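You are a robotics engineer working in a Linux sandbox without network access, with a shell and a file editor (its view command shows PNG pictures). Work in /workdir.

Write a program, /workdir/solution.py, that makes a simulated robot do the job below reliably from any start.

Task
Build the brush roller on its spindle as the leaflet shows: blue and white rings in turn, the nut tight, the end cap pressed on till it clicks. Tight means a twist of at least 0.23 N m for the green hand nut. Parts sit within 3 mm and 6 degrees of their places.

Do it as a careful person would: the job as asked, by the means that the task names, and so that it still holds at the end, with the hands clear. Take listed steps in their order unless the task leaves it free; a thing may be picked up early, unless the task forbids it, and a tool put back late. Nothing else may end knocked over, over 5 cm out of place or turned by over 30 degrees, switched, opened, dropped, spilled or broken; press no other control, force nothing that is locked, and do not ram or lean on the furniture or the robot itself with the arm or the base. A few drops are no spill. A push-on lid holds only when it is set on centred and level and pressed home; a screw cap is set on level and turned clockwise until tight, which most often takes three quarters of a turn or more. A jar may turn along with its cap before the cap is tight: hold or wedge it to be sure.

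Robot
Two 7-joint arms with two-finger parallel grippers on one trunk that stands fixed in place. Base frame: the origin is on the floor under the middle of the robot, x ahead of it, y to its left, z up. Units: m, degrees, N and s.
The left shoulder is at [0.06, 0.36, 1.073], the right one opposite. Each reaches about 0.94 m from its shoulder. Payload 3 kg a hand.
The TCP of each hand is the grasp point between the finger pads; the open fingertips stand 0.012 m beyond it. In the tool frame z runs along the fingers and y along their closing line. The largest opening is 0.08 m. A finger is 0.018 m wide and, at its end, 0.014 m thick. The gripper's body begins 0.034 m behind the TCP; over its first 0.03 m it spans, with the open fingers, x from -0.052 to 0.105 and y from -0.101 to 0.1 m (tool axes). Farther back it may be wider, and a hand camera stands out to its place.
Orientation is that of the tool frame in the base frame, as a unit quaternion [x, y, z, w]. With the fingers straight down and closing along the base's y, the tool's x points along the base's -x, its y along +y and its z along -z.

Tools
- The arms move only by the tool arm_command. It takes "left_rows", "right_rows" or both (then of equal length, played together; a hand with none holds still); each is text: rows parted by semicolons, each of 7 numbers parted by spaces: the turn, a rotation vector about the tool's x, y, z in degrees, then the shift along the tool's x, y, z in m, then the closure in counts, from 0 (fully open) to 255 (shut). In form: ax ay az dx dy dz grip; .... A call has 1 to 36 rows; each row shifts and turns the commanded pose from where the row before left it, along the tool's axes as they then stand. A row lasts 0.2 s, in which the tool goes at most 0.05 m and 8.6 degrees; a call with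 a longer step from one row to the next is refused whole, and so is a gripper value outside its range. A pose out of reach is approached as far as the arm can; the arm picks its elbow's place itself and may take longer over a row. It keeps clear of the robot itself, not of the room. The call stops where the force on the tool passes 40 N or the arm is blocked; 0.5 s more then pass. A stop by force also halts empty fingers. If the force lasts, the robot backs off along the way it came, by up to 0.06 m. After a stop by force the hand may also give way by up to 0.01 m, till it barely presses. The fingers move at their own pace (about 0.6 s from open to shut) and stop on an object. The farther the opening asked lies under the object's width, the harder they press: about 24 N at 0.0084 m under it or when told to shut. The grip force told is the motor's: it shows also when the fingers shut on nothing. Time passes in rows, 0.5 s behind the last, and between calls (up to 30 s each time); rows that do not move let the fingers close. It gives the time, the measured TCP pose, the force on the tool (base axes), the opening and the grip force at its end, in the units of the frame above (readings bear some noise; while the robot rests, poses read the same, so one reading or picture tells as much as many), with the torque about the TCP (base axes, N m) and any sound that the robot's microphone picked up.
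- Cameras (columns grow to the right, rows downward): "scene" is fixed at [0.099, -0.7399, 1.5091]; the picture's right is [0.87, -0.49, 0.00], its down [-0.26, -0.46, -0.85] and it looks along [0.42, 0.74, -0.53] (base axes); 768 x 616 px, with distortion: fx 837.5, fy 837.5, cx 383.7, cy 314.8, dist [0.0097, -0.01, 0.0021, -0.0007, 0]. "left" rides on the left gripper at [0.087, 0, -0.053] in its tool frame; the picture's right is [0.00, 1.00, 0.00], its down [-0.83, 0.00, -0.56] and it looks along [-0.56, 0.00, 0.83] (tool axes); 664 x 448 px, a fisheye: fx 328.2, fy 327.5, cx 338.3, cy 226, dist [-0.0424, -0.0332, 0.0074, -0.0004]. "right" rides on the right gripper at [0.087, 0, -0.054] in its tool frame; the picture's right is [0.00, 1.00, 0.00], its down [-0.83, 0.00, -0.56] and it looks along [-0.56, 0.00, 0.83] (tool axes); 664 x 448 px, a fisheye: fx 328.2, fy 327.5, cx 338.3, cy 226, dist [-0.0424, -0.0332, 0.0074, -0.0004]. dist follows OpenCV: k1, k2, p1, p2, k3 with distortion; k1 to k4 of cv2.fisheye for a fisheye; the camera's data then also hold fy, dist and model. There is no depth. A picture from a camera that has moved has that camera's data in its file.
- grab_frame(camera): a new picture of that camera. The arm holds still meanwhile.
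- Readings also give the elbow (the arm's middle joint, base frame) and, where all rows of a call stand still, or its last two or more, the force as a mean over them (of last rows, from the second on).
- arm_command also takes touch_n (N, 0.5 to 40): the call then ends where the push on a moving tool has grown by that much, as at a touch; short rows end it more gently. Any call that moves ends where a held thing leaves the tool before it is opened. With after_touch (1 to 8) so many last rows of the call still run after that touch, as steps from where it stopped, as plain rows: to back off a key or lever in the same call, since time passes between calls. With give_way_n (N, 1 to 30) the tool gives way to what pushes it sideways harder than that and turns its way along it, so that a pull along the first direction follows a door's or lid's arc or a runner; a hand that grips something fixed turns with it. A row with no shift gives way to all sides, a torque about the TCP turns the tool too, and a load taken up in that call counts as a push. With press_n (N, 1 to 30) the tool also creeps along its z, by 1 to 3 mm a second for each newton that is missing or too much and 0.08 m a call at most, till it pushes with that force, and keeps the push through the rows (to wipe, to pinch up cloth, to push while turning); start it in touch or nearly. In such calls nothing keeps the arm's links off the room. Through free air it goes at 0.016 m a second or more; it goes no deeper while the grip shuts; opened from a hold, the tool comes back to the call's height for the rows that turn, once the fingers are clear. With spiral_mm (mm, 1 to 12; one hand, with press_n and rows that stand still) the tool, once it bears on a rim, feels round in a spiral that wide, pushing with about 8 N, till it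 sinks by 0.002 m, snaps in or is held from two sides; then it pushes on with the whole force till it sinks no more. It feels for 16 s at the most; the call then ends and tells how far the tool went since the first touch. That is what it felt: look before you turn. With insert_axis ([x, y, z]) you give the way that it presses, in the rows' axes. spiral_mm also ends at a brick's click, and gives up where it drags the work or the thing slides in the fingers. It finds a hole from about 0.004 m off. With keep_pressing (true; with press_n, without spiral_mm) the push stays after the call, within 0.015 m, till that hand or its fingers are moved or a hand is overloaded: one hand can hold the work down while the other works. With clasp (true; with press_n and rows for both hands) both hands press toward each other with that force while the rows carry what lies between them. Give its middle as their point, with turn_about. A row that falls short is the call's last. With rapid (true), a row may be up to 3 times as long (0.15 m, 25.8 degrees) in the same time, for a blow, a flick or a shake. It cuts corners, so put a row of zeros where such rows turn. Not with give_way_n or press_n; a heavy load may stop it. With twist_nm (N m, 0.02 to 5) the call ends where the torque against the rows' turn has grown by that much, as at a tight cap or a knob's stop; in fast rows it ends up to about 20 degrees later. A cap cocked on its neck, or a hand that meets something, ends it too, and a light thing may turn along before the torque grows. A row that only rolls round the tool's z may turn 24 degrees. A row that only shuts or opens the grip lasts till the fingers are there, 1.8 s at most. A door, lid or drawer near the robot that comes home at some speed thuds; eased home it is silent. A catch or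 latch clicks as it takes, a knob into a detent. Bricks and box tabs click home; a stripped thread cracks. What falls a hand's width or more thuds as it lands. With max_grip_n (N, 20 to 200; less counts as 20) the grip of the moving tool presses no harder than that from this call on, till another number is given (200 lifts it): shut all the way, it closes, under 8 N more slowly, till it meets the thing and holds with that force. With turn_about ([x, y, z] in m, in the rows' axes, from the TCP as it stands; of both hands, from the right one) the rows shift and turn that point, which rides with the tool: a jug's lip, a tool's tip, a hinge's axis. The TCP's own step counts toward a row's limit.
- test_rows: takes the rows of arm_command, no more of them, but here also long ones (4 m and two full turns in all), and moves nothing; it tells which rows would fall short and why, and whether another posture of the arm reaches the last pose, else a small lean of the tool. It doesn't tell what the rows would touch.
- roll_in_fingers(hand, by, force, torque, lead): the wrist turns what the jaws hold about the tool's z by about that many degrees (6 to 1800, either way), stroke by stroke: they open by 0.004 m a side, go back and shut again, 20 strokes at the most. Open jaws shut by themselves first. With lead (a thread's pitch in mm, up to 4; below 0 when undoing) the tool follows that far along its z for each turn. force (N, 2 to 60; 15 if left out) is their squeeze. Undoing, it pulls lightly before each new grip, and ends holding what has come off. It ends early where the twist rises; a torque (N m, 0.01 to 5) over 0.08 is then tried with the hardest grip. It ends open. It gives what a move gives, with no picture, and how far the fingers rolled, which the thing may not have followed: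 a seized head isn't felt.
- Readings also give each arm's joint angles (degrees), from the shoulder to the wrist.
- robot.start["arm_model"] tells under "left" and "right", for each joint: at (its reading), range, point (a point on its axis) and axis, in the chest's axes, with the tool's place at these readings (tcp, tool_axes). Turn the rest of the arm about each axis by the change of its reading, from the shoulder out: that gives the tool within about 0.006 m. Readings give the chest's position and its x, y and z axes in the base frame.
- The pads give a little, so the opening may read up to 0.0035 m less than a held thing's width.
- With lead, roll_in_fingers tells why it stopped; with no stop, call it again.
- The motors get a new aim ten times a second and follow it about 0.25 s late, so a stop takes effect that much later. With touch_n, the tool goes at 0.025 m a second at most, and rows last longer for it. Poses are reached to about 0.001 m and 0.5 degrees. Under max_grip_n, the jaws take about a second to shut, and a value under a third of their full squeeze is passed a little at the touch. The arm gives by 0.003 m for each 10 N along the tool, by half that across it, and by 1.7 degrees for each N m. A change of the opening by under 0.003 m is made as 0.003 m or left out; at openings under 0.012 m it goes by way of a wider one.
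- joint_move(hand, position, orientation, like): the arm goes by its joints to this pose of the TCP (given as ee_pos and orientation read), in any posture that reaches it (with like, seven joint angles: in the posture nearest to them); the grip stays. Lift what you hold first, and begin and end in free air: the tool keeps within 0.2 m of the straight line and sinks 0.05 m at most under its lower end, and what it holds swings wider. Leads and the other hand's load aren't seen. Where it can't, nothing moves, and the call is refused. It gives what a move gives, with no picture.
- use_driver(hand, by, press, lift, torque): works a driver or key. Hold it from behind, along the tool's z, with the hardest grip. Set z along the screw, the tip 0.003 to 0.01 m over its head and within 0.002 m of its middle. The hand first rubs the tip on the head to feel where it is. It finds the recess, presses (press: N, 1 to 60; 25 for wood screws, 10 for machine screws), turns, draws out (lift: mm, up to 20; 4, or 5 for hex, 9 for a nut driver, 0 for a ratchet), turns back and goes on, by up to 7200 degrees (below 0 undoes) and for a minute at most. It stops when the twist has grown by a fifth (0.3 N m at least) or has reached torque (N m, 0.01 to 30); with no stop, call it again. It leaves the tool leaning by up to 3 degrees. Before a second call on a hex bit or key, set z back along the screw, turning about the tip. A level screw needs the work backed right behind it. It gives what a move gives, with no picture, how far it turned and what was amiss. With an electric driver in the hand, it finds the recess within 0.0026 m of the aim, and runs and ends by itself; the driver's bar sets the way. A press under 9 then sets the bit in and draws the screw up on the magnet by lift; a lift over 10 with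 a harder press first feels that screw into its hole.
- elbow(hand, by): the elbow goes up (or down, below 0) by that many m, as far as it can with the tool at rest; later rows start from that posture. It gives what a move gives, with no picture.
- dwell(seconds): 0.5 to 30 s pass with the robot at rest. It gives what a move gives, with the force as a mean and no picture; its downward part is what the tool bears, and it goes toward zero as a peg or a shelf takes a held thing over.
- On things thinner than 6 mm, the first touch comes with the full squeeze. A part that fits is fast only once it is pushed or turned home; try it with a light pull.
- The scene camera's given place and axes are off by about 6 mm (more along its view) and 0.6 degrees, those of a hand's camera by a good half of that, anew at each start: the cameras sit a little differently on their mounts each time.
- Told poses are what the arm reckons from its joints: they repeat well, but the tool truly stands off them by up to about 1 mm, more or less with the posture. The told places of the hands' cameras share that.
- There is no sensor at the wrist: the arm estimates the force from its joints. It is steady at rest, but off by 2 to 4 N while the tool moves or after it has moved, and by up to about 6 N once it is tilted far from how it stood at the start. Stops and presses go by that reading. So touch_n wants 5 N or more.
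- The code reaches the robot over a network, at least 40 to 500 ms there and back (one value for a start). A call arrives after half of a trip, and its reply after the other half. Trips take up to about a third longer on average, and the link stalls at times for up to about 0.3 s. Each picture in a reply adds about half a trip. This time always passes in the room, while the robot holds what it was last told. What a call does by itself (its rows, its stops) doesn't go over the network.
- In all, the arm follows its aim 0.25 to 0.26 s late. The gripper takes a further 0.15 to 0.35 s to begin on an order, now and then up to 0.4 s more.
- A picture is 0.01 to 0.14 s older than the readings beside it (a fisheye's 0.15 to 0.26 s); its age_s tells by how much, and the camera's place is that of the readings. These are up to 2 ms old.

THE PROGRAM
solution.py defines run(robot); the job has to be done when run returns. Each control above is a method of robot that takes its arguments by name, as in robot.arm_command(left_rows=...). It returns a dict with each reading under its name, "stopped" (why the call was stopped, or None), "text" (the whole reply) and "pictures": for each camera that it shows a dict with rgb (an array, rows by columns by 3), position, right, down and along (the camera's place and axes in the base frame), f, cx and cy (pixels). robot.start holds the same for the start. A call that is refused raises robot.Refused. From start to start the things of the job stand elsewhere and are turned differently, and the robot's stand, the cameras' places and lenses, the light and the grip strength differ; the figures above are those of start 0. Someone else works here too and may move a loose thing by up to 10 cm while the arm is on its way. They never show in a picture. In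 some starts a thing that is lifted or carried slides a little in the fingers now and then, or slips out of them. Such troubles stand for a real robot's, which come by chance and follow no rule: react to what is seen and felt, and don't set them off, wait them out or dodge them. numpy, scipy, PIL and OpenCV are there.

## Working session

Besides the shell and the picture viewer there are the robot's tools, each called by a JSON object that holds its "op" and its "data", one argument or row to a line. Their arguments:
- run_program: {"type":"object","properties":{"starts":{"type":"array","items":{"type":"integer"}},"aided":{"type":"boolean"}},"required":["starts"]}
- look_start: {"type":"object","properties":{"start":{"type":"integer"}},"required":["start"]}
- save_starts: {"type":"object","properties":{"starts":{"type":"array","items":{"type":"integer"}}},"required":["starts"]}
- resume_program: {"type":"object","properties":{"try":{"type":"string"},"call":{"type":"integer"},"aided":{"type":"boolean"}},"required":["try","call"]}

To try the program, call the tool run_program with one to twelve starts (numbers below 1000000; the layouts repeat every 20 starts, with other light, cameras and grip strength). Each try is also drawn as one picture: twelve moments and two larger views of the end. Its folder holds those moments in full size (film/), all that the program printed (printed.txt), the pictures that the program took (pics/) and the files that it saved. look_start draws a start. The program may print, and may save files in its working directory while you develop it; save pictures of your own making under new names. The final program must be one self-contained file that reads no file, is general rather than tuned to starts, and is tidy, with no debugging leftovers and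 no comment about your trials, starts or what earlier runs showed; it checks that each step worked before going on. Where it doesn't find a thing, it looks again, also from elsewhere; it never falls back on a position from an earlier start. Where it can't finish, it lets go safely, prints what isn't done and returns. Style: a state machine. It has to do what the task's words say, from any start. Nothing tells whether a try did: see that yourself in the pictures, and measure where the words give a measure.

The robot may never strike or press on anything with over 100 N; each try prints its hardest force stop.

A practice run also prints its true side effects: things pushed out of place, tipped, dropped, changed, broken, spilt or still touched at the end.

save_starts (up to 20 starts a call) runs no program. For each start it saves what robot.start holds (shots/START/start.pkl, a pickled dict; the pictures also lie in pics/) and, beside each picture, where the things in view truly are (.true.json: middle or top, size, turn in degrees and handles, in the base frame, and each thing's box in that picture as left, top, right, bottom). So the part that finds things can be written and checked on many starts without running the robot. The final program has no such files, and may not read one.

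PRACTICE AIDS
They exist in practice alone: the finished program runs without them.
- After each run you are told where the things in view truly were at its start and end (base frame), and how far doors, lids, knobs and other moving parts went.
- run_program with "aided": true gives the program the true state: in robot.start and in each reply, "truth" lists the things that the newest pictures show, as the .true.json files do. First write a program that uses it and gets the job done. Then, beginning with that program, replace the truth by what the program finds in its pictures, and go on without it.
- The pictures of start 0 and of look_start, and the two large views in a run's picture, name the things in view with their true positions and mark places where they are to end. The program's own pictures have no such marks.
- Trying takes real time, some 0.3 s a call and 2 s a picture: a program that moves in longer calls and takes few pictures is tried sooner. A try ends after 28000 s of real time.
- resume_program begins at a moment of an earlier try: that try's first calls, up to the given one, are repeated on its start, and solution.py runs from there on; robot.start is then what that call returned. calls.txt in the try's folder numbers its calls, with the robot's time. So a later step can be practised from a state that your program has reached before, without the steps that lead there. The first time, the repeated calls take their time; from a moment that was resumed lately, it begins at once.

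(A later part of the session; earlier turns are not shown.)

```bash
cd /workdir && cat dev/src/b_vz_fit.py
```

```text
# ---------------------------------------------------------------- fitting outlines to edges
# An outline is an array of short strokes (two points each) with a weight for each stroke.

def rim_strokes(radius, z, count=48):
    """Strokes round the z axis; radius may be a function of the angle."""
    a = (np.arange(count)[:, None] + [0.45, 0.55]) * 2 * np.pi / count
    r = radius(a) if callable(radius) else radius
    return np.stack([r * np.cos(a), r * np.sin(a), np.full_like(a, z)], -1)


def line_strokes(a, b, count):
    share = (np.arange(count)[:, None] + [0.45, 0.55]) / count
    return np.asarray(a) + share[..., None] * np.subtract(b, a)


def hexagon(flats):
    return lambda a: flats / np.cos(a % (np.pi / 3) - np.pi / 6)


def joined(pieces):
    return (np.concatenate([strokes for strokes, _ in pieces]),
            np.concatenate([np.broadcast_to(weight, len(strokes)) for strokes, weight in pieces]))


def flanks(radius, bottom, top, eye, count):
    """The two lines along which an upright cylinder meets the background."""
    half = np.arccos(min(1.0, radius / np.hypot(eye[0], eye[1])))
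    angles = np.arctan2(eye[1], eye[0]) + np.array([half, -half])
    return np.concatenate([line_strokes([x, y, bottom], [x, y, top], count)
                           for x, y in zip(radius * np.cos(angles), radius * np.sin(angles))])


def turned_rims(profile, eye, ripple=lambda a: 0.0, count=48):
    """The rims of a turned body that the eye sees; its profile lists radius and height from the bottom up."""
    normals = [(0, -1)] + [(z1 - z0, r0 - r1) for (r0, z0), (r1, z1) in zip(profile, profile[1:])] + [(0, 1)]
    pieces = []
    for i, (radius, z) in enumerate(profile):
        strokes = rim_strokes(lambda a: radius - ripple(a), z, count)
        to_eye = eye - strokes[:, 0]
        outward = np.sum(unit(strokes[:, 0, :2]) * to_eye[:, :2], axis=1)
        below, above = (n[0] * outward + n[1] * to_eye[:, 2] > 0 for n in normals[i:i + 2])
        pieces.append((strokes, np.where(below != above, 1.0, 0.15 * below) * 48 / count))
    return pieces


def part_outline(part, eye, detailed=True, phase=0.0):
    """Without detail, lobes and hexagons are taken as circles; phase is the angle at which a lobe lies."""
    shape, eye = part.shape, (eye - part.centre) @ part.axes
    r, (low, high) = shape.radius, shape.chamfers
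    bottom, top = shape.recess[0] - shape.height / 2, shape.height / 2 - shape.recess[1]
    pieces = turned_rims([(r - low, bottom), (r, bottom + low), (r, top - high), (r - high, top)], eye,
                         lambda a: shape.ripple * (1 - detailed * np.cos(shape.lobes * (a - phase))) / 2,
                         max(48, 6 * shape.lobes))
    pieces.append((flanks(r - shape.ripple / 4, bottom + low, top - high, eye, 6), min(1.0, 0.7 * shape.height / r)))
    face, facing = np.copysign(shape.height / 2, eye[2]), float(abs(eye[2]) - top > 0.2 * np.linalg.norm(eye))
    if shape.hub:
        pieces = [(strokes, weight * 0.5) for strokes, weight in pieces] + [(rim_strokes(shape.hub, face), facing)]
    if shape.bore:
        bore = hexagon(shape.bore) if shape.keyed and detailed else shape.bore * (1.05 if shape.keyed else 1)
        pieces.append((rim_strokes(bore, face, 36), facing * (1.0 if shape.keyed else 0.5)))
    strokes, weights = joined(pieces)
    return strokes @ part.axes.T + part.centre, weights


def climb(score, root, rounds=8, crowd=120):
    """A cross-entropy search from zero for the best score; root spans the first trials."""
    rng, mean, cover = np.random.default_rng(0), np.zeros(len(root)), root @ root.T
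    for _ in range(rounds):
        steps = rng.standard_normal((crowd, len(root))) @ np.linalg.cholesky(cover).T
        steps[0] = 0
        best = steps[np.argsort(-score(mean + steps))[:12]]
        mean = mean + best.mean(0)
        cover = 0.25 * cover + 0.75 * (np.atleast_2d(np.cov(best.T)) + 0.3 * np.outer(best.mean(0), best.mean(0)))
    return mean


def traced(outline, x, view):
    """The strokes that a view shows: which they are, and their pixels, normals and weights."""
    strokes, weights = outline(x, view)
    shown = (weights > 0) & view.sees(strokes[:, 0])
    ends = view.project(strokes[shown])
    return shown, ends[:, 0], unit(ends[:, 1] - ends[:, 0])[:, ::-1] * [1, -1], weights[shown]


def edge_score(outline, x, views, blur):
    total = weight = 0.0
    for view in views:
        shown, pixels, normals, weights = traced(outline, x, view)
        if shown.any():
            total += view.edge_strength(pixels[None], normals, blur)[0] @ weights
            weight += weights.sum()
    return total / max(weight, 20.0)


def fit_edges(outline, x, spread, views, blurs, near=False, pull=0.003, anchor=None):
    """Adjusts the numbers x, each by about its spread, till outline(x, view) lies on the pictures' edges.

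    The pictures are blurred less at each step; near says that x is right to a pixel or two already.
    """
    x, spread = np.array(x, float), np.array(spread, float)
    anchor = x if anchor is None else np.array(anchor, float)
    for step, blur in enumerate(blurs):
        traces = []
        for view in views:
            shown, pixels, normals, weights = traced(outline, x, view)
            if shown.any():
                moved = [view.project(outline(x + nudge, view)[0][shown, 0]) for nudge in np.diag(spread) * 0.01]
                traces.append((view, pixels, normals.astype(np.float32), weights, (np.array(moved) - pixels) * 100))
        if not traces:
            break
        total = max(sum(trace[3].sum() for trace in traces), 20.0)
        root = np.eye(len(x))
        if step or near:
            across = np.hstack([np.sum(slopes * normals, -1) * np.sqrt(weights) for _, _, normals, weights, slopes in traces])
            root = np.linalg.cholesky(np.linalg.inv(across @ across.T / total / (0.4 + 0.6 * blur) ** 2 + root))

        def score(trials):
            found = sum(view.edge_strength(pixels + np.tensordot(trials, slopes, 1), normals, blur) @ weights
                        for view, pixels, normals, weights, slopes in traces)
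            return found / total - pull * np.sum((trials + (x - anchor) / spread) ** 2, axis=1)

        x = x + climb(score, root, crowd=120 if step or near else 240) * spread
    return x, edge_score(outline, x, views, blurs[-1])


def base_frame(view):
    return np.zeros(3), np.eye(3)


def tool_frame(view):
    return view.tool


def fit_hexagon(part, views, frame):
    """Turns the part about its axis till its first axis points at a corner of its bore."""
    spins = np.arange(-30, 30, 1.5)
    slack = np.mgrid[-1:2, -1:2, -1:2].reshape(3, -1, 1, 1, 1) * 0.6
    scores = np.zeros(len(spins))
    for view in views:
        seen = part.carried_to(*frame(view))
        face = np.copysign(part.shape.height / 2, (view.origin - seen.centre) @ seen.axis)
        strokes = rim_strokes(hexagon(part.shape.bore), face, 48)
        ends = view.project(np.array([strokes @ (seen.axes @ about_z(spin)).T for spin in spins]) + seen.centre)
        normals = unit(ends[:, :, 1] - ends[:, :, 0])[..., ::-1] * [1, -1]
        pixels = ends[:, :, 0] + slack[0] * [1, 0] + slack[1] * [0, 1] + slack[2] * normals
        strength = view.edge_strength(pixels.reshape(-1, 48, 2), np.tile(normals, (len(pixels), 1, 1)), 0.7)
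        scores += np.sqrt(strength).mean(1).reshape(-1, len(spins)).max(0)
    peak = np.maximum(0, scores - np.percentile(scores, 60))
    return replace(part, axes=part.axes @ turn(UP * np.angle(peak @ np.exp(6j * np.radians(spins))) / 6))


def fit_part(part, views, shifts, tilts, frame=base_frame):
    """Refines a part's pose; shifts and tilts list the vectors by about which it may move and turn.

    frame gives, for each view, the frame in which the part's pose is told.
    """
    shape = part.shape
    moves = np.array([[*shift, 0, 0, 0] for shift in shifts] + [[0, 0, 0, *np.radians(tilt)] for tilt in tilts])
    axes, count = part.axes, len(moves)

    def posed(x):
        move = x[:count] @ moves
        return replace(part, centre=part.centre + move[:3], axes=turn(move[3:]) @ axes)

    def outline(x, view):
        strokes, weights = part_outline(posed(x).carried_to(*frame(view)), view.origin, len(x) > count, x[-1])
        return strokes, weights * view.uncovered(strokes[:, 0])

    x = np.r_[fit_edges(outline, np.zeros(count), np.ones(count), views, (4, 2, 1.2))[0], 0.0]
    if shape.keyed:
        axes = turn(x[:count] @ moves[:, 3:]).T @ fit_hexagon(posed(x), views, frame).axes
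    if shape.lobes:
        x = max((np.r_[x[:count], phase] for phase in np.arange(8) * np.pi / 4 / shape.lobes),
                key=lambda trial: edge_score(outline, trial, views, 1.2))
    x, quality = fit_edges(outline, x, np.r_[np.ones(count), 0.05], views, (1.2, 0.7), True,
                           anchor=np.r_[np.zeros(count), x[-1]])
    part = replace(posed(x), quality=quality)
    return fit_hexagon(part, views, frame) if shape.keyed else part


def slab_outline(stand, half, bottom, top, eye, near_weights):
    """The rim of a rectangular slab; near_weights are those of the lower and upper edge of a side that faces the eye."""
    axes = about_z(stand.yaw)
    eye = (eye - stand.foot) @ axes
    corners = np.array([[1, 1, 0], [-1, 1, 0], [-1, -1, 0], [1, -1, 0]]) * np.r_[half, 0]
    pieces = []
    for a, b in zip(corners, np.roll(corners, -1, 0)):
        facing = (eye - a) @ (a + b) > 0
        pieces += [(line_strokes(a + UP * top, b + UP * top, 24), near_weights[1] if facing else 1.0),
                   (line_strokes(a + UP * bottom, b + UP * bottom, 24), near_weights[0] * facing)]
    strokes, weights = joined(pieces)
    return strokes @ axes.T + stand.foot, weights


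def plate_outline(stand, eye):
    return slab_outline(stand, (PLATE_HALF, PLATE_HALF), 0, PLATE_TOP, eye, (0.2, 1.0))


def spindle_outline(stand, eye, bare_from):
    """The stud and the hexagonal shaft, from the height bare_from upwards."""
    axes = about_z(stand.yaw)
    eye = (eye - stand.foot) @ axes
    neck = TIP - 0.003
    rims = turned_rims([(STUD_RADIUS, SHOULDER), (STUD_RADIUS, neck), (STUD_RADIUS - 0.001, TIP)], eye, count=24)
    pieces = [(strokes, weights * 0.5) for strokes, weights in rims[1:]]
    bottom = max(bare_from, SHOULDER + 0.002)
    pieces.append((flanks(STUD_RADIUS, bottom, neck, eye, 20), min(1.0, (neck - bottom) / 0.015)))
    if bare_from < SHOULDER - 0.01:
        for a in np.radians(np.arange(0, 360, 60)):
            corner = np.array([np.cos(a), np.sin(a), 0]) * SHAFT_FLATS / np.cos(np.pi / 6)
            left, right = (np.array([np.cos(b), np.sin(b), 0]) @ (eye - corner) > 0 for b in (a - np.pi / 6, a + np.pi / 6))
            line = line_strokes(corner + UP * max(bare_from, SHOULDER - 0.05), corner + UP * (SHOULDER - 0.004), 16)
            pieces.append((line, min(1.0, (SHOULDER - bare_from) / 0.05) * (0.7 if left != right else 0.25 * left)))
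    strokes, weights = joined(pieces)
    return strokes @ axes.T + stand.foot, weights


def fit_spindle(stand, views, bare_from):
    def outline(x, view):
        return spindle_outline(Stand(x, stand.yaw), view.origin, bare_from)

    foot, quality = fit_edges(outline, stand.foot, [0.002, 0.002, 0.0015], views, (2.5, 1.2, 0.7))
    return Stand(foot, stand.yaw), quality
```

```bash
cd /workdir && cat dev/src/c_motion.py
```

```text
# ---------------------------------------------------------------- the room and the arms

def hand_spheres():
    """Spheres (x, y, z, radius) in the tool frame that cover the gripper's body and the wrist."""
    s = [(0, y, -0.054, 0.021) for y in np.linspace(-0.083, 0.083, 11)]
    s += [(0, y, z, 0.029) for y in np.linspace(-0.076, 0.076, 7) for z in (-0.075, -0.095)]
    s += [(0, y, -0.128, 0.028) for y in (-0.065, 0.065)]
    s += [(-0.041, y, z, 0.015) for y in (-0.01, 0.01) for z in (-0.056, -0.075)]
    s += [(0.09, 0, -0.067, 0.022), (0.065, 0, -0.079, 0.012), (0.044, 0, -0.089, 0.012)]
    s += [(0, 0, z, r) for z, r in ((-0.125, 0.046), (-0.16, 0.048), (-0.2, 0.052), (-0.245, 0.052))]
    return np.array(s, float)


def finger_spheres(opening):
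    inner, outer = opening / 2, opening / 2 + FINGER_THICKNESS
    s = [(x, side * y, z, 0) for side in (-1, 1) for x in (-FINGER_HALF, 0, FINGER_HALF)
         for y in (inner, (inner + outer) / 2, outer) for z in (FINGERTIP, 0.003, -0.006)]
    s += [(0, side * (inner + 0.016), -0.022, 0.012) for side in (-1, 1)]
    return np.array(s, float)


def placed(spheres, p, R):
    return np.c_[spheres[:, :3] @ R.T + p, spheres[:, 3]]


def prism_distance(sideways, above):
    """Signed distance to a body that reaches down for ever, from its distances in plan and height."""
    return np.hypot(np.maximum(sideways, 0), np.maximum(above, 0)) + np.minimum(np.maximum(sideways, above), 0)


def rectangle_distance(points, centre, yaw, half):
    d = np.abs(((points - centre) @ about_z(yaw))[..., :2]) - half
    return prism_distance(d[..., 0], d[..., 1])


class Room:
    """What is known of the table and the things on it."""
    BODY = hand_spheres() + [0, 0, 0, 0.003]

    def __init__(self):
        self.stand = None
        self.board = None  # a Stand too: the middle of its top, and its yaw
        self.parts = []
        self.leaflet = None  # the box that its face bounds: middle, axes and half sizes
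        self.cloths = None  # a tree of points that fill them
        self.stack = COLLAR_TOP
        self.ground = None  # which cells of PLAN are table or board where a part could lie

    @property
    def table(self):
        return self.board.foot[2] - BOARD_THICKNESS

    @property
    def safe_height(self):
        return self.stand.foot[2] + TIP + 0.09

    def outside_board(self, points):
        return rectangle_distance(points, self.board.foot, self.board.yaw, BOARD_HALF)

    def outside_plate(self, points):
        return rectangle_distance(points, self.stand.foot, self.stand.yaw, PLATE_HALF)

    def outside_leaflet(self, points):
        if self.leaflet is None:
            return np.ones(points.shape[:-1])
        middle, axes, half = self.leaflet
        d = np.abs((points - middle) @ axes) - half
        return prism_distance(prism_distance(d[..., 0], d[..., 1]), d[..., 2])

    def floor_under(self, points):
        return (self.table + BOARD_THICKNESS * (self.outside_board(points) < 0)
                + PLATE_TOP * (self.outside_plate(points) < 0))

    def missing(self, kinds):
        """How many parts of these kinds are not on the map."""
        return Counter(kinds) - Counter(part.kind for part in self.parts)

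    def is_vacant(self, spot, kind):
        """Whether a part of a kind that is seen at a spot is neither the spindle nor a part that is known already."""
        taken = [(part.centre, (1.2 if part.kind == kind else 0.7) * part.shape.radius) for part in self.parts]
        taken.append((self.stand.foot, COLLAR_RADIUS + 0.005))
        return all(np.linalg.norm((spot - centre)[:2]) > radius for centre, radius in taken)

    def bare_board(self):
        """Points all over the board, clear of its rim and of the stand."""
        grid = np.mgrid[-1:1:40j, -1:1:90j, 0:1].reshape(3, -1).T * np.r_[BOARD_HALF - 0.01, 0]
        points = self.board.foot + grid @ about_z(self.board.yaw).T
        return points[self.outside_plate(points) > 0.02] if self.stand else points

    def spindle_hides(self, eye, points):
        """Which points the spindle, with what is on it, hides from the eye."""
        hidden, to_eye, to_axis = False, eye - points, (self.stand.foot - points)[..., :2]
        share = np.sum(to_axis * to_eye[..., :2], -1) / (np.sum(to_eye[..., :2] ** 2, -1) + 1e-9)
        for radius, height in ((0.011, TIP + 0.005), (0.033 if self.stack > COLLAR_TOP else 0.022, self.stack + 0.004)):
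            below_top = np.clip((self.stand.foot[2] + height - points[..., 2]) / to_eye[..., 2], 0, 1)
            nearest = to_eye[..., :2] * np.clip(share, 0, below_top)[..., None]
            hidden |= np.linalg.norm(to_axis - nearest, axis=-1) < radius
        return hidden

    def step_hides(self, eye, points):
        """Which points, low down beside the board or the plate, these hide from the eye."""
        hidden = False
        for outside, top in ((self.outside_board, self.board.foot[2]), (self.outside_plate, self.stand.foot[2] + PLATE_TOP)):
            to_eye = eye - points
            at_top = points + to_eye * np.maximum(0, top - points[..., 2:]) / to_eye[..., 2:]
            hidden |= (outside(points) > 0) & (outside(at_top) < 0)
        return hidden

    def clearance(self, spheres, ignore=None, spindle=True, daring=0.0):
        """Each sphere's room to the surfaces and, with safety margins taken off, to the things.

        daring is the share of the margins that the fingertips give up; the rest of the arm gives up half as much.
        """
        points, radius = spheres[:, :3], spheres[:, 3]
        z, foot = points[:, 2], self.stand.foot
        surfaces = np.minimum(z - self.table, prism_distance(self.outside_board(points) - 0.002, z - self.board.foot[2]))
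        surfaces = np.minimum(surfaces, prism_distance(self.outside_plate(points) - 0.003, z - foot[2] - PLATE_TOP))
        things = [(self.outside_leaflet(points), 0.012), (self.cloths.query(points, distance_upper_bound=0.15)[0], 0.012)]
        if spindle:
            off_axis = np.linalg.norm(points[:, :2] - foot[:2], axis=1)
            things += [(prism_distance(off_axis - SHAFT_FLATS, z - foot[2] - TIP), 0.014),
                       (prism_distance(off_axis - 0.028, z - foot[2] - self.stack), 0.006)]
        for part in self.parts:
            if part is not ignore:
                sideways = np.linalg.norm(points[:, :2] - part.centre[:2], axis=1) - part.shape.radius
                things.append((prism_distance(sideways, z - part.centre[2] - part.half_extent(UP)), 0.003))
        care = 1 - daring * np.where(radius > 0, 0.5, 1.0)
        return surfaces - radius, np.min([distance - margin * care for distance, margin in things], axis=0) - radius

    def hand_clearance(self, p, R, opening, ignore=None, daring=0.0):
        spheres = placed(np.vstack([self.BODY, finger_spheres(opening)]), p, R)
        surfaces, things = self.clearance(spheres, ignore, daring=daring)
        return surfaces.min(), things.min()


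class Arm:
    """The kinematics of one arm; it follows a path as the controller does, with the least joint motion."""
    FOREARM = ((0, 0, 0.055), (0, 0.04, 0.055), (0, 0.08, 0.055), (0.05, 0.085, 0.044), (0.09, 0.08, 0.04),
               (0.13, 0.07, 0.04), (0.17, 0.055, 0.043), (0.21, 0.02, 0.06), (0.26, 0, 0.06), (0.31, 0, 0.06))
    SPARE = np.radians([8, 8, 8, 16, 8, 8, 10])  # what a plan leaves over of each joint's range

    def __init__(self, start, name):
        model = start["arm_model"][name]
        chest, origin = np.array(start["chest axes"]).T, np.array(start["chest position"])
        self.side = 1 if name == "left" else -1
        self.zero = np.radians(model["at"])
        self.limits = np.radians(model["range"])
        self.points = np.array(model["point"]) @ chest.T + origin
        self.axes = unit(np.array(model["axis"]) @ chest.T)
        self.tool = chest @ model["tcp"] + origin, Rotation.from_matrix(chest @ np.array(model["tool_axes"]).T).as_matrix()
        self.shoulder = self.points[0]

    def forward(self, q):
        R, t = np.eye(3), np.zeros(3)
        points, axes = np.empty((7, 3)), np.empty((7, 3))
        for i in range(7):
            points[i], axes[i] = R @ self.points[i] + t, R @ self.axes[i]
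            R = R @ turn(self.axes[i] * (q[i] - self.zero[i]))
            t = points[i] - R @ self.points[i]
        return R @ self.tool[0] + t, R @ self.tool[1], points, axes

    def solve(self, q, p, R, elbow_out=None, rounds=6, spare=1.0):
        """Joint angles near q for a pose, None if out of reach; elbow_out leans the elbow away from the trunk."""
        for _ in range(rounds):
            p0, R0, points, axes = self.forward(q)
            J = np.vstack([np.cross(axes, p0 - points).T, axes.T])
            error = np.r_[p - p0, cv2.Rodrigues(R @ R0.T)[0].ravel()]
            if elbow_out is not None:
                J = np.vstack([J, np.r_[np.cross(axes[:3], axes[3])[:, 2], np.zeros(4)]])
                error = np.r_[error, -self.side * np.sin(np.radians(elbow_out)) - axes[3, 2]]
            if np.abs(error).max() < 1e-3:
                margin = self.SPARE * spare
                return q if np.all((q > self.limits[:, 0] + margin) & (q < self.limits[:, 1] - margin)) else None
            step = J.T @ np.linalg.solve(J @ J.T + 1e-4 * np.eye(len(J)), error)
            q = q + step * min(1.0, 0.5 / np.abs(step).max())
        return None

    def posture(self, p, R, elbow_out=0.0):
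        """The plain elbow-up posture for a pose."""
        if np.linalg.norm(p - R[:, 2] * 0.207 - self.shoulder) > 0.805:
            return None
        q = np.radians([-self.side * bearing(p - self.shoulder), 25, 0, 100, 0, 55, 0])
        _, R0, _, axes = self.forward(q)
        x = swing(R[:, 2], R0[:, 2]) @ R[:, 0]
        roll = np.degrees(np.arctan2(np.cross(R0[:, 0], x) @ axes[6], R0[:, 0] @ x))
        middle = np.degrees(self.limits[6].mean())
        q[6] = np.radians(middle + wrap(roll - middle))
        return self.solve(q, p, R, elbow_out, rounds=25)

    def spheres(self, q):
        _, _, points, axes = self.forward(q)
        back, inward = self.side * axes[4], -self.side * axes[5]
        return np.array([[*(points[4] + back * b + inward * i), r] for b, i, r in self.FOREARM] + [[*points[3], 0.08]])

    def follow(self, q, poses, room, opening, ignore=None, spindle=True, daring=0.0, spare=1.0):
        """The joint angles at the end of a path through the poses, None if it is out of reach or not clear."""
        here = self.forward(q)[:2]
        gripper = np.vstack([room.BODY, finger_spheres(opening)])
        for goal in poses:
            for p, R in between(here, goal, 0.025, 10):
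                q = self.solve(q, p, R, spare=spare)
                if q is None:
                    return None
                spheres = np.vstack([placed(gripper, p, R), self.spheres(q)])
                if np.min(room.clearance(spheres, ignore, spindle, daring)) < -0.001:
                    return None
            here = goal
        return q


class Hand:
    """One arm with its gripper and camera, as the job commands it."""

    def __init__(self, robot, name):
        self.robot, self.name = robot, name
        self.arm = Arm(robot.start, name)
        self.parking = np.array([0.42, 0.52 * self.arm.side, 1.1]), FINGERS_DOWN
        self.closure = 0
        self.mount = np.zeros(6)  # the camera's shift and turn on its mount
        self.gain = np.ones(3)  # its white balance
        self.heard = ""
        self.read(robot.start)

    def read(self, reply):
        """Takes in a reply's readings; True if nothing stopped the call."""
        self.p = np.array(reply[self.name + "_ee_pos"], float)
        self.R = Rotation.from_quat(reply[self.name + "_orientation"]).as_matrix()
        self.q = np.radians(reply[self.name + "_joint angles"])
        self.width = reply[self.name + "_width"]
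        self.twist = reply[self.name + "_moment"][2]
        self.stopped = reply.get("stopped") or ""
        self.heard += "".join(line for line in reply.get("text", "").splitlines() if line.startswith("heard"))
        return not self.stopped

    def is_at(self, p, R):
        return np.linalg.norm(self.p - p) < 0.005 and turn_between(self.R, R) < 3

    def send(self, rows, **options):
        """Plays rows of six numbers; True if nothing stopped them."""
        for first in range(0, len(rows), 36):
            text = "; ".join(" ".join(f"{v:.6f}" for v in row) + f" {self.closure}" for row in rows[first:first + 36])
            if not self.read(self.robot.arm_command(**{self.name + "_rows": text}, **options)):
                return False
        return True

    def travel(self, poses, step=0.04, rest=0, **options):
        """Goes straight from pose to pose, then stands still for rest rows."""
        rows, (p, R) = [], (self.p, self.R)
        for goal in poses:
            for p1, R1 in between((p, R), goal, step, 7.5):
                rows.append([*np.degrees(rotvec(R.T @ R1)), *(R.T @ (p1 - p))])
                p, R = p1, R1
        return self.send(rows + [np.zeros(6)] * rest, **options)

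    def move(self, p, R=None, **options):
        return self.travel([(p, self.R if R is None else R)], **options)

    def lower_to(self, p, R):
        """Goes down gently, and on again after a touch as long as it gets any farther."""
        for _ in range(3):
            before = self.p
            if self.move(p, R, step=0.005, touch_n=TOUCH + 1) or np.linalg.norm(self.p - before) < 0.001:
                break

    def rise_to(self, height):
        return self.p[2] > height - 0.002 or self.move(np.r_[self.p[:2], height], step=0.03)

    def joint_move(self, p, R, q):
        """False if the robot finds no way."""
        try:
            self.read(self.robot.joint_move(hand=self.name, position=p.tolist(), like=np.degrees(q).tolist(),
                                            orientation=Rotation.from_matrix(R).as_quat().tolist()))
        except self.robot.Refused:
            return False
        return True

    def jump(self, p, R, q=None):
        """Goes by the joints to a pose high over the table, in the posture q or else the plain one."""
        q = self.arm.posture(p, R, 10) if q is None else q
        q = self.q if q is None else q
        if not self.joint_move(p, R, q):
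            shares = np.linspace(0, 1, 9)[1:]
            self.travel([(self.p + (p - self.p) * t, self.arm.forward(self.q + (q - self.q) * t)[1]) for t in shares] + [(p, R)])
            if not self.joint_move(p, R, q) and not self.is_at(p, R):
                self.joint_move(*self.parking, self.arm.posture(*self.parking, 10))
                self.joint_move(p, R, q)
        return self.is_at(p, R)

    def roll(self, degrees, rest=0):
        """Turns the tool about its own z; gives the twist about the upright that it then bears."""
        count = int(abs(degrees) // 20) + 1
        self.send([[0, 0, degrees / count, 0, 0, 0]] * count + [np.zeros(6)] * rest)
        return self.twist

    def rolled(self):
        """How far the wrist stands turned about the tool's z from the middle of its range."""
        sense = np.sign(self.arm.forward(self.q)[3][6] @ self.R[:, 2])
        return np.degrees(self.q[6] - self.arm.limits[6].mean()) * sense

    def press(self, newtons, rows=3, **options):
        """Pushes straight down."""
        self.send([np.zeros(6)] * rows, press_n=newtons, insert_axis=(self.R.T @ -UP).tolist(), **options)

    def set_opening(self, opening):
        self.closure = int(np.clip(round(255 * (1 - opening / MAX_OPENING)), 0, 255))

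    def jaws(self, opening):
        self.set_opening(opening)
        self.send([np.zeros(6)])

    def holds(self):
        return self.closure == 255 and self.width > 0.004

    def spans(self, kind):
        """Whether the jaws hold a part of a kind across its diameter."""
        return self.holds() and -0.005 < self.width - 2 * SHAPES[kind].radius < 0.002

    def look_from(self, p, R, room):
        """Goes to a pose and takes a picture, once the arm has come to rest."""
        self.move(p, R, rest=2)
        picture = self.robot.grab_frame(camera=self.name)["pictures"][self.name]
        return View(picture, self.mount, (self.p, self.R), self.width, self.gain, room)
```

```bash
cd /workdir && cat dev/src/c_survey.py dev/src/c_tparts.py
```

```text
# ---------------------------------------------------------------- surveying the table

CELL = 0.002
LEAFLET_WIDTH, LEAFLET_HEIGHT, CLOTH_GIVE = 0.41, 0.35, 0.02
PLAN = np.dstack(np.mgrid[0.3:1.0:CELL, -0.7:0.8:CELL])
BOARD_COLOUR = np.array([143.0, 158.0, 152.0])
TINTS = np.array([[-0.10, -0.04], [0.035, -0.115], [0.01, -0.04], [0, 0.01]])  # board, table, white rings, black disc


def at_height(plan, z):
    return np.dstack([plan, np.broadcast_to(z, plan.shape[:2])])


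def plan_picture(views, points, hides=None):
    """The median colour of each point over the views that show it; NaN where none does."""
    layers = np.array([view.colours(points) for view in views])
    for layer, view in zip(layers, views):
        layer[~view.sees(points) | (hides(view.origin, points) if hides else False)] = np.nan
    middle = np.isfinite(layers).sum(0, keepdims=True) // 2
    return np.take_along_axis(np.sort(layers, axis=0), middle, 0)[0]


def tint(colours):
    """Red and blue against green, whatever the brightness."""
    shade = np.log(colours + 3)
    return shade[..., [0, 2]] - shade[..., [1]]


def hue_and_saturation(colours):
    hsv = cv2.cvtColor(np.nan_to_num(colours).reshape(-1, 1, 3), cv2.COLOR_RGB2HSV).reshape(colours.shape)
    return hsv[..., 0], hsv[..., 1]


def colour_of(kind, colours):
    """Which of the colours are those of a kind of part."""
    if SHAPES[kind].hues:
        hue, saturation = hue_and_saturation(colours)
        low, high = SHAPES[kind].hues
        return ((hue - low) % 360 < high - low) & (saturation > 0.28)
    distances = np.linalg.norm(tint(np.nan_to_num(colours))[..., None, :] - TINTS, axis=-1)
    grey = (distances.min(-1) < 0.1) & (distances.argmin(-1) >= 2)
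    return grey & (colours.mean(-1) > 95 if kind == "white" else colours.mean(-1) < 135)


def balance(view, room):
    """Sets a view's white balance by the board, if it shows enough of it."""
    points = room.bare_board()
    points = points[view.sees(points)]
    if len(points) > 400:
        view.gain = view.gain * BOARD_COLOUR / np.median(view.colours(points), axis=0)


def find_rectangle(picture, plan, half, period):
    """Where, and how turned, a rectangle stands out most from the picture round it."""
    cell = plan[1, 0, 0] - plan[0, 0, 0]
    reach = int((np.linalg.norm(half) + 0.02) / cell)
    offsets = at_height(np.dstack(np.mgrid[-reach:reach + 1, -reach:reach + 1]) * cell, 0.0)
    found = []
    for yaw in np.arange(-period / 2, period / 2, 3):
        outside = rectangle_distance(offsets, 0, yaw, half)
        kernel = -np.sign(outside) * (np.abs(outside) < 0.02)
        response = cv2.filter2D(picture.astype(np.float32), -1, kernel - (kernel != 0) * kernel.sum() / np.abs(kernel).sum())
        found.append((response.max(), yaw, *plan.reshape(-1, 2)[response.argmax()]))
    _, yaw, x, y = max(found)
    return x, y, yaw


def find_board(views, height):
    plan = PLAN[::2, ::2]
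    greenness = []
    for view in views:
        redness = tint(plan_picture([view], at_height(plan, height)))[..., 0]
        greenness.append(np.nan_to_num(np.clip(np.nanmedian(redness) - redness, -0.1, 0.1)))
    x, y, yaw = find_rectangle(np.sum(greenness, axis=0), plan, BOARD_HALF, 180)

    def outline(x, view):
        return slab_outline(Stand(x[:3], x[3]), BOARD_HALF, -BOARD_THICKNESS - BOARD_BEVEL, -BOARD_BEVEL, view.origin, (1.0, 0.3))

    x, quality = fit_edges(outline, [x, y, height, yaw], [0.006, 0.006, 0.012, 1.5], views, (5, 2.5, 1.2, 0.7))
    return Stand(x[:3], x[3]), quality


def stand_outline(stand, eye, bare_from):
    return joined([plate_outline(stand, eye), spindle_outline(stand, eye, bare_from)])


def find_stand(views, room):
    """Finds the square plate on the board, then which way the shaft's corners point."""
    plan = PLAN[::2, ::2]
    points = at_height(plan, room.board.foot[2] + PLATE_TOP)
    not_board = np.linalg.norm(tint(plan_picture(views, points)) - TINTS[0], axis=-1) > 0.06
    x, y, yaw = find_rectangle(not_board & (room.outside_board(points) < -0.01), plan, (PLATE_HALF, PLATE_HALF), 90)

    def outline(x, view):
        return stand_outline(Stand(np.r_[x[:2], room.board.foot[2]], x[2]), view.origin, room.stack)

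    x, quality = max((fit_edges(outline, [x, y, yaw + quarter], [0.003, 0.003, 2], views, (3, 1.5, 0.7)) for quarter in (0, 90)),
                     key=lambda fit: fit[1])
    return Stand(np.r_[x[:2], room.board.foot[2]], x[2]), quality


def find_leaflet(cloud, room):
    """A box behind the leaflet's face, which is the steep plane on which most of the raised points lie."""
    cloud = cloud[(cloud[:, 2] > room.table + 0.025) & (room.outside_board(cloud) > 0.01) & (room.outside_board(cloud) < 0.3)]
    best, rng = np.zeros(len(cloud), bool), np.random.default_rng(0)
    for _ in range(300 if len(cloud) > 20 else 0):
        a, b, c = rng.choice(cloud, 3, replace=False)
        normal = unit(np.cross(b - a, c - a))
        on_plane = np.abs((cloud - a) @ normal) < 0.004
        if 0.2 < abs(normal[2]) < 0.8 and on_plane.sum() > best.sum():
            best = on_plane
    if best.sum() < 15:
        return None
    middle = cloud[best].mean(0)
    normal = np.linalg.svd(cloud[best] - middle, full_matrices=False)[2][2]
    normal = normal * np.sign(normal[2])
    sideways = unit(np.cross(UP, normal))
    axes = np.array([sideways, np.cross(normal, sideways), normal]).T
    span = np.sort((cloud[best] - middle) @ sideways)
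    span = max((span[(span >= end) & (span < end + LEAFLET_WIDTH)] for end in span), key=len)
    half = np.array([LEAFLET_WIDTH - (span[-1] - span[0]) / 2, LEAFLET_HEIGHT, 0.15])
    return middle + axes @ [(span[0] + span[-1]) / 2, (room.table - middle[2]) / axes[2, 1], -half[2]], axes, half


def cloth_points(views, cloth, room):
    """Points that fill the cloths, as high as all views allow them to be."""
    columns = PLAN[::3, ::3][cloth[::3, ::3]]
    points, standing = [np.empty((0, 3))], np.ones(len(columns), bool)
    for z in room.table + np.arange(0.004, 0.11, 0.008) if len(columns) else ():
        layer = np.c_[columns, np.full(len(columns), z)]
        standing &= sum(view.sees(layer) & (hue_and_saturation(view.colours(layer))[1] < 0.22) for view in views) < 2
        points.append(layer[standing] - UP * CLOTH_GIVE)
    return np.vstack(points)


def map_surroundings(views, cloud, room):
    """Notes how far the table reaches, and the leaflet and the cloths on it."""
    picture = plan_picture(views, at_height(PLAN, room.table))
    bright = cv2.morphologyEx((picture.max(-1) > 135).astype(np.uint8), cv2.MORPH_OPEN, np.ones((7, 7)))
    rim = max(cv2.findContours(bright, cv2.RETR_EXTERNAL, cv2.CHAIN_APPROX_SIMPLE)[0], key=cv2.contourArea)
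    top = cv2.fillConvexPoly(np.zeros_like(bright), cv2.boxPoints(cv2.minAreaRect(rim)).round().astype(np.int32), 1)
    room.ground = cv2.erode(top, np.ones((5, 5))) > 0
    coloured = ((hue_and_saturation(picture)[1] > 0.33) & room.ground).astype(np.uint8)
    cloth = cv2.dilate(cv2.morphologyEx(coloured, cv2.MORPH_OPEN, np.ones((31, 31))), np.ones((41, 41))) & coloured > 0
    room.cloths = cKDTree(cloth_points(views, cloth, room))
    room.leaflet = find_leaflet(cloud, room)
    room.ground &= ~cloth & (room.outside_leaflet(at_height(PLAN, room.table + 0.008)) > 0)


def track_stand(views, room):
    """The stand as its plate shows it in the views, None if it is no longer near its place."""
    def outline(x, view):
        return plate_outline(Stand(np.r_[x[:2], room.stand.foot[2]], x[2]), view.origin)

    x, quality = fit_edges(outline, [*room.stand.foot[:2], room.stand.yaw], [0.003, 0.003, 3], views, (3, 1.5, 0.7))
    if quality < 0.2:
        return None
    moved = np.linalg.norm(x[:2] - room.stand.foot[:2]) > 0.003
    return Stand(np.r_[x[:2], room.stand.foot[2]] if moved else room.stand.foot, x[2])


def find_stud(views, room):
    """The stand as its stud shows it from close by, None unless the plate bears that out."""
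    stand = track_stand(views, room)
    if stand is None:
        return None
    stud, quality = fit_spindle(stand, views, room.stack)
    return stud if quality > 0.2 and np.linalg.norm(stud.foot - stand.foot) < 0.005 else None


# ---------------------------------------------------------------- finding the parts

def shows(view, part, room):
    """Whether all of a part lies in plain sight."""
    rim = part.centre + rim_strokes(part.shape.radius + 0.002, 0.0, 12)[:, 0] @ part.axes.T
    return view.sees(rim).mean() > 0.8 and room.spindle_hides(view.origin, rim).mean() < 0.2


def likeness(part, views):
    """How well, from 0 to 1, the part's colour fills its place in the views and ends there."""
    shape, scores = part.shape, []
    faces = [-shape.height / 2 * 0.7, shape.height / 2 * 0.7]
    inner = np.vstack([rim_strokes(shape.radius * share, z, 24)[:, 0] for share in (0.68, 0.85) for z in faces])
    outer = np.vstack([rim_strokes(shape.radius + 0.003, z / 0.7 + np.copysign(0.003, z), 36)[:, 0] for z in faces])
    for view in views:
        inside, around = (part.centre + points @ part.axes.T for points in (inner, outer))
        around = around[cv2.convexHull(view.project(around).astype(np.float32), returnPoints=False).ravel()]
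        scores.append(np.average(colour_of(part.kind, view.colours(inside)), weights=view.uncovered(inside) + 0.01)
                      - 0.7 * np.mean(colour_of(part.kind, view.colours(around))))
    return float(np.mean(scores))


def resting_poses(kind, spot, room):
    """The ways in which a part may lie at about a spot: flat, leaning on an edge, or on its rim."""
    r, half = SHAPES[kind].radius, SHAPES[kind].height / 2
    spot = spot * [1, 1, 0]
    floors = set(room.floor_under(spot + rim_strokes(0.006, 0.0, 4)[:, 0]))
    poses = [Part(kind, spot + UP * (floor + half)) for floor in floors]
    for outside, low, step in ((room.outside_board, room.table, BOARD_THICKNESS),
                               (room.outside_plate, room.board.foot[2], PLATE_TOP)):
        outward = unit([*(outside(spot + 1e-4 * np.eye(3)[:2]) - outside(spot)), 0])
        for tilt in np.radians([11, 16, 23, 32, 42]):
            shift = step / np.tan(tilt) - r * np.cos(tilt) + half * np.sin(tilt) - outside(spot)
            if abs(shift) < 0.012 and step < 2 * r * np.sin(tilt):
                centre = spot + outward * shift + UP * (low + r * np.sin(tilt) + half * np.cos(tilt))
                poses.append(Part(kind, centre, turn(np.cross(UP, outward) * tilt)))
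    return poses + [Part(kind, spot + UP * (max(floors) + r), about_z(yaw) @ turn([0, np.pi / 2, 0]))
                    for yaw in range(0, 180, 20)]


def settled(part, room):
    """The part once it has come to rest on a face or on its rim."""
    axis = UP * np.sign(part.axis[2]) if abs(part.axis[2]) > 0.5 else unit(part.axis * [1, 1, 0])
    part = replace(part, axes=swing(part.axis, axis) @ part.axes)
    part = replace(part, centre=np.r_[part.centre[:2], room.floor_under(part.centre) + part.half_extent(UP)])
    return part.flipped() if axis[2] < 0 and part.kind not in ONE_WAY_UP else part


def refined(part, views, slack):
    """The part, fitted to the views; one that lies level or on its rim stays so."""
    upright = abs(part.axis[2])
    tilts = [] if upright > 0.999 else [UP * 7] if upright < 0.001 else [axis * 7 for axis in part.axes.T[:2]]
    return fit_part(part, views, np.diag([slack, slack, 0.002 if len(views) > 1 else 0.0005]), tilts)


def evidence(part, views):
    """How well edges and colours together bear out a fitted part."""
    return part.quality + 0.3 * likeness(part, views)


def is_seen(part, views):
    return evidence(part, views) > 0.44 and likeness(part, views) > 0.25


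def identify(kind, spot, views, room):
    """The part of a kind that the views show at about a spot, if any."""
    poses = resting_poses(kind, spot, room)
    views = sorted((view for view in views if shows(view, poses[0], room)), key=lambda v: np.linalg.norm(v.origin - spot))[:4]
    if not views:
        return None
    for size in (0.005, 0.002):
        nudges = np.mgrid[-1:2, -1:2, 0:1].reshape(3, -1).T * size
        poses = [max((replace(pose, centre=pose.centre + nudge) for nudge in nudges), key=lambda p: likeness(p, views))
                 for pose in poses]
        best = max(likeness(pose, views) for pose in poses)
        poses = sorted((pose for pose in poses if likeness(pose, views) > max(0.22, best - 0.2)),
                       key=lambda pose: -likeness(pose, views) - 0.1 * abs(pose.axis[2]))[:4]
        if not poses:
            return None
    fits = [refined(pose, views, 0.002) for pose in poses]
    part = max(fits, key=lambda fit: evidence(fit, views) + 0.015 * (fit.axis[2] > 0.999))
    return part if is_seen(part, views) else None


def true_way_round(part, views):
    """A nut or cap turned as close views show it: its underside has a boss or a dark socket, its top is plain."""
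    view = views[-1]
    slant = angle(view.origin - part.centre, part.axis)
    if abs(slant - 90) < 18:
        return part
    facing = part if slant < 90 else part.flipped()
    top, underside = (refined(pose, views, 0.002) for pose in (facing, facing.flipped()))

    def ring(radius):
        return underside.centre + rim_strokes(radius, -part.shape.height / 2) @ underside.axes.T

    if part.kind == "cap":
        middle, rim = (np.median(view.colours(ring(radius)[:, 0]).max(-1)) for radius in (0.002, 0.006))
        return underside if middle < 0.82 * rim else top
    boss = edge_score(lambda *_: (ring(NUT_BOSS), np.ones(48)), None, [view], 0.7)
    return underside if underside.quality + boss / 2 > top.quality + 0.065 else top


def likely_spots(kind, picture, room):
    """Where a plan picture has a patch of a part's colour and size, the likeliest first."""
    radius = SHAPES[kind].radius / CELL
    distance = np.hypot(*np.mgrid[-20:21, -20:21])
    inside, around = distance < radius + 0.5, np.abs(distance - radius - 4) < 2
    mask = (colour_of(kind, picture) & room.ground).astype(np.float32)
    response = cv2.filter2D(mask, -1, inside / inside.sum() - 0.8 * around / around.sum())
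    for _ in range(8):
        row, column = np.unravel_index(response.argmax(), response.shape)
        if response[row, column] < 0.15:
            break
        cv2.circle(response, (int(column), int(row)), int(1.3 * radius), 0.0, -1)
        yield np.r_[PLAN[row, column], room.table]


def update_parts(views, room, kinds):
    """Forgets the parts that the views show to be gone, and looks in them for those of kinds that are missing."""
    for part in list(room.parts):
        plain = [view for view in views if shows(view, part, room)]
        if plain and max(likeness(part, [view]) for view in plain) < 0.2:
            room.parts.remove(part)
    points = at_height(PLAN, cv2.blur(room.floor_under(at_height(PLAN, 0.0)), (9, 9)) + 0.008)
    for group in [views] + [[view] for view in views if len(views) > 1]:
        missing = room.missing(kinds)
        picture = plan_picture(group, points, room.spindle_hides) if missing else None
        for kind, count in missing.items():
            for spot in likely_spots(kind, picture, room):
                part = identify(kind, spot, views, room) if count and room.is_vacant(spot, kind) else None
                if part and room.is_vacant(part.centre, kind):
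                    room.parts.append(part)
                    count -= 1


def still_there(part, view, room):
    """Whether a view leaves no doubt that a part lies where it is thought to."""
    if not shows(view, part, room):
        return True
    seen = refined(part, [view], 0.003)
    return np.linalg.norm(seen.centre - part.centre) < 0.006 and is_seen(seen, [view])


def find_on_spindle(kind, views, room):
    """The part of a kind that sits on the spindle over the stack, if the views show one."""
    half = SHAPES[kind].height / 2
    poses = [Part(kind, room.stand.at(z + half)) for z in np.arange(room.stack, TIP + 0.002, 0.002)]

    def fit(pose):
        return likeness(pose, views) + 2 * edge_score(lambda _, view: part_outline(pose, view.origin, False), None, views, 2)

    slack = 0.0007 * len(views)
    part = fit_part(max(poses, key=fit), views, np.diag([slack, slack, 0.002]), [])
    return part if is_seen(part, views) else None
```

```bash
cd /workdir && cat dev/src/c_uplan.py
```

```text
# ---------------------------------------------------------------- planning

# hover: a pose high over the table and q, the posture there; looks: the poses to take pictures from
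Way = namedtuple("Way", "hover q looks")
# put_lean: the lean at which the part is set down again, None if it goes on the spindle
Grasp = namedtuple("Grasp", "hand p R opening way cost put_lean", defaults=(0.0, None))
Search = namedtuple("Search", "yaw_step leans offsets elbows daring")
PLAIN = Search(10, (0, -8, 10, -15, 20, 30, 40), (0,), (0, 20, 38), 0.0)
WIDE = Search(6, range(-24, 53, 4), (0, -0.5, 0.5, -1, 1), (0, 20, 38), 0.0)
DARING = WIDE._replace(elbows=(0, 20, 38, 55, -30, -50, -65), daring=0.85)
LEANS = (-30, -24, -16, -8, 0, 10, 20, 30, 40, 46, 52)
NEAR_LOOK, FAR_LOOK, STUD_LOOK = 0.035, 0.09, 0.03
DEPTHS = dict.fromkeys(SHAPES, 0.043) | {"bush": 0.03, "nut": 0.015, "cap": 0.007}  # how far the hand takes a part on


def twist(hand, p, R):
    """By how much the hand is turned from facing away from its shoulder."""
    return abs(wrap(bearing(R[:, 1]) - 90 - bearing(p - hand.arm.shoulder)))


def inwards(hand, p):
    return unit((hand.arm.shoulder - p) * [1, 1, 0])


def over_tip(held, stand, R, gap):
    """The TCP's place at which the held part's underside is gap over the spindle's tip."""
    return stand.at(TIP + gap + held.shape.height / 2) - R @ held.centre


def threading_axes(held, stand):
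    """The tool axes that hold a part level, with its bore turned as the shaft is."""
    level = swing(held.axis, UP)
    corner = stand.yaw - bearing(level @ held.axes[:, 0])
    return [about_z(corner + yaw) @ level for yaw in range(0, 360, 60 if held.shape.keyed else 20)]


def way_to_spindle(hand, held, room, reserve=0.0):
    """The way to the spindle with a part in the hand; reserve is reach that has to be left over."""
    stand = replace(room.stand, foot=room.stand.foot - inwards(hand, room.stand.foot) * reserve)
    tip = stand.at(TIP)
    for R in sorted(threading_axes(held, stand), key=lambda R: twist(hand, tip, R)):
        above = over_tip(held, stand, R, STUD_LOOK)
        rays = [R @ (np.array([0.03, side, 0.035]) - CAMERA) for side in (0.035, -0.035)]
        looks = [(tip + ray / ray[2] * (above + R @ CAMERA - tip)[2] - R @ CAMERA, R) for ray in rays]
        hover = np.r_[(above + inwards(hand, tip) * 0.04)[:2], room.safe_height + 0.04 * max(0, R[2, 0])]
        path = looks + [(above, R), (over_tip(held, stand, R, -DEPTHS[held.kind]), R)]
        for elbow in (10, 40):
            q = hand.arm.posture(hover, R, elbow)
            if q is not None and hand.arm.follow(q, path, room, 2 * held.shape.radius, spindle=False) is not None:
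                return Way((hover, R), q, looks)
    return None


def can_thread(hand, held, room):
    """Whether the hand gets the part onto the spindle, however its bore may be turned."""
    return all(way_to_spindle(hand, replace(held, axes=held.axes @ about_z(spin)), room, reserve=0.008)
               for spin in ((0, 20, 40) if held.shape.keyed else (0,)))


def threading_poses(part, room, search):
    """Tool poses that take an upright part across its diameter with the hand clear."""
    shape = part.shape
    for lean, yaw in product(search.leans, range(-180, 180, search.yaw_step)):
        R = swing(UP, part.axis) @ pointing_down(yaw, lean)
        tips = 0.004 * R[:, 2] @ part.axis - FINGER_HALF * abs(R[:, 0] @ part.axis)
        lowest = part.centre - R[:, 2] * (FINGERTIP - 0.004) - part.axis * (shape.height / 2 + tips)
        for offset in search.offsets if angle(-R[:, 2], UP) < 55 else ():
            aside = offset * (MAX_OPENING / 2 - 0.004 - shape.radius)
            for play, rise in ((0.008, 0.0015), (0.004, 0.0015), (0.008, 0.003), (0.004, 0.0045)):
                p = lowest + part.axis * rise + R[:, 1] * aside
                opening = min(MAX_OPENING, 2 * (shape.radius + play + abs(aside)))
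                surfaces, things = room.hand_clearance(p, R, opening, part, search.daring)
                if surfaces > 0.0005 and things > 0:
                    cost = (abs(lean) / (6 if lean < 0 else 10) + angle(-R[:, 2], UP) / 15 + 500 * (0.008 - play)
                            + 700 * (rise - 0.0015) + 200 * max(0, 0.012 - things) + 100 * abs(aside))
                    yield cost, p, R, opening, None
                    break
                if things < -0.007:
                    break


def clear_pose(part, R, room, search, sideways=0.0):
    """The place and opening with which tool axes R get round a part in any pose, and what speaks against them."""
    for play in (0.006, 0.003):
        p, opening = part.centre - R @ [sideways, 0, 0.006], min(MAX_OPENING, 2 * (part.half_extent(R[:, 1]) + play))
        lift = max(0.0, 0.001 - room.hand_clearance(p, R, opening, part)[0])
        surfaces, things = room.hand_clearance(p + UP * lift, R, opening, part, search.daring)
        if lift < 0.005 and surfaces > 0.0005 and things > 0:
            return 300 * (lift + abs(sideways) - play) + 200 * max(0, 0.012 - things), p + UP * lift, opening
    return None


def turning_poses(part, room, search):
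    """Tool poses from which a change of lean stands a part up, or lays one that is upside down on its rim."""
    goal = 90 if part.tilt > 135 else 0
    toppling = abs(goal - np.degrees(np.arctan2(part.shape.radius, part.shape.height / 2)))
    for yaw, lean in product(range(-180, 180, 10) if part.tilt > 175 else bearing(part.axis) + np.array([0, 180]), LEANS):
        R = pointing_down(yaw, lean)
        if found := clear_pose(part, R, room, search):
            for put_lean in LEANS:
                amiss = abs(replace(part, axes=pointing_down(yaw, put_lean) @ R.T @ part.axes).tilt - goal)
                if amiss < 0.55 * toppling:
                    yield found[0] + amiss / 4 + lean / 40, found[1], R, found[2], put_lean


def shifting_poses(part, room, search):
    """Tool poses that get hold of a part in any way, to carry it out into the open."""
    for yaw, lean, sideways in product(range(-180, 180, 10), LEANS, (0, -0.004, 0.004)):
        R = pointing_down(yaw, lean)
        if found := clear_pose(part, R, room, search, sideways):
            along = abs(R[:, 1] @ part.axis)
            yield found[0] + abs(lean) / 12 + 4 * along * np.sqrt(1 - along ** 2 + 1e-9), found[1], R, found[2], lean


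def way_down(hand, part, room, p, R, opening, q, daring):
    """The way down to a grasp whose posture is q, None if there is no clear one."""
    near = p + (unit(part.axis + UP) if part.axis[2] > 0.7 else UP) * NEAR_LOOK
    looks = [(near + UP * (FAR_LOOK - NEAR_LOOK), R), (near, R)]
    q = hand.arm.follow(q, looks[::-1], room, opening, part, daring=daring)
    for pull_in in (0.0, 0.04, 0.08) if q is not None else ():
        hover = np.r_[(near + pull_in * inwards(hand, p))[:2], room.safe_height], R
        q_hover = hand.arm.follow(q, [hover], room, opening, part, daring=daring)
        if q_hover is not None:
            return Way(hover, q_hover, looks)
    return None


def free_spots(shape, hand, room):
    """Places on the board with room round them, the handiest first."""
    spots = room.bare_board()[::7]
    gaps = [-room.outside_board(spots), room.outside_plate(spots) - 0.02]
    gaps += [np.linalg.norm(spots - part.centre, axis=1) - part.shape.radius for part in room.parts]
    handy = room.stand.foot + [-0.07, 0.19 * hand.arm.side, 0]
    merit = np.minimum(np.min(gaps, axis=0) - shape.radius, 0.04) - 0.1 * np.linalg.norm(spots - handy, axis=1)
    return spots[np.argsort(-merit)[:30:5]]


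def plan_put_down(hand, held, opening, lean, room):
    """Where and how a hand sets what it holds on the board at a lean, None if it cannot."""
    for spot, yaw in product(free_spots(held.shape, hand, room), sorted(range(-180, 180, 20), key=abs)):
        R = pointing_down(yaw, lean)
        p = spot + UP * (held.half_extent(R[2]) + 0.0005) - R @ held.centre
        lift = max(0.0, 0.001 - room.hand_clearance(p, R, opening)[0])
        p = p + UP * lift
        if lift < 0.005 and room.hand_clearance(p, R, opening)[1] > 0 and (q := hand.arm.posture(p, R, 20)) is not None:
            if way := way_down(hand, held.carried_to(p, R), room, p, R, opening, q, 0.0):
                return Grasp(hand, p, R, opening, way)
    return None


def best_grasp(part, poses, search, hands, room, avoid):
    """The easiest of the poses that has a clear way down and on; avoid lists grasps that failed."""
    options, out_of_reach, leads_on = [], set(), {}
    for number, (cost, p, R, opening, put_lean) in enumerate(poses(part, room, search)):
        for hand in hands:
            failures = sum(other.hand is hand and np.linalg.norm(other.p - p) < 0.02 and turn_between(other.R, R) < 25
                           for other in avoid)
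            across = max(0, -hand.arm.side * (part.centre[1] - room.stand.foot[1]))
            total = cost + 4 * failures + 15 * across + twist(hand, p, R) / 90
            options += [(total + abs(elbow) / 15, number, hand, p, R, opening, put_lean, elbow)
                        for elbow in search.elbows if failures < 2]
    for cost, number, hand, p, R, opening, put_lean, elbow in sorted(options, key=lambda option: option[0]):
        held = part.seen_from(p, R)
        sort = hand, put_lean, round(held.axis[0], 2), round(held.centre[0], 3)
        if (number, hand) in out_of_reach or leads_on.get(sort) is False:
            continue
        q = hand.arm.posture(p, R, elbow)
        if q is None:
            out_of_reach.add((number, hand))
        elif room.clearance(hand.arm.spheres(q), daring=search.daring)[1].min() > 0:
            if sort not in leads_on:
                leads_on[sort] = bool(can_thread(hand, squared(held), room) if put_lean is None
                                      else plan_put_down(hand, held, opening, put_lean, room))
            if leads_on[sort] and (way := way_down(hand, part, room, p, R, opening, q, search.daring)):
                return Grasp(hand, p, R, opening, way, cost, put_lean)
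    return None


def plan_grasp(part, hands, room, avoid=()):
    """A grasp for threading the part or, failing that, for turning it up or for shifting it."""
    tries = [(threading_poses, search) for search in (PLAIN, WIDE, DARING)] if part.tilt < 50 else [(turning_poses, WIDE)]
    for poses, search in tries + [(shifting_poses, WIDE), (shifting_poses, DARING)]:
        if grasp := best_grasp(part, poses, search, hands, room, avoid):
            return grasp
    return None


def squared(held):
    """A part in the tool frame, once the jaws have centred it and set it square."""
    return replace(held, centre=held.centre * [1, 0, 1], axes=swing(held.axis, unit(held.axis * [1, 0, 1])) @ held.axes)
```

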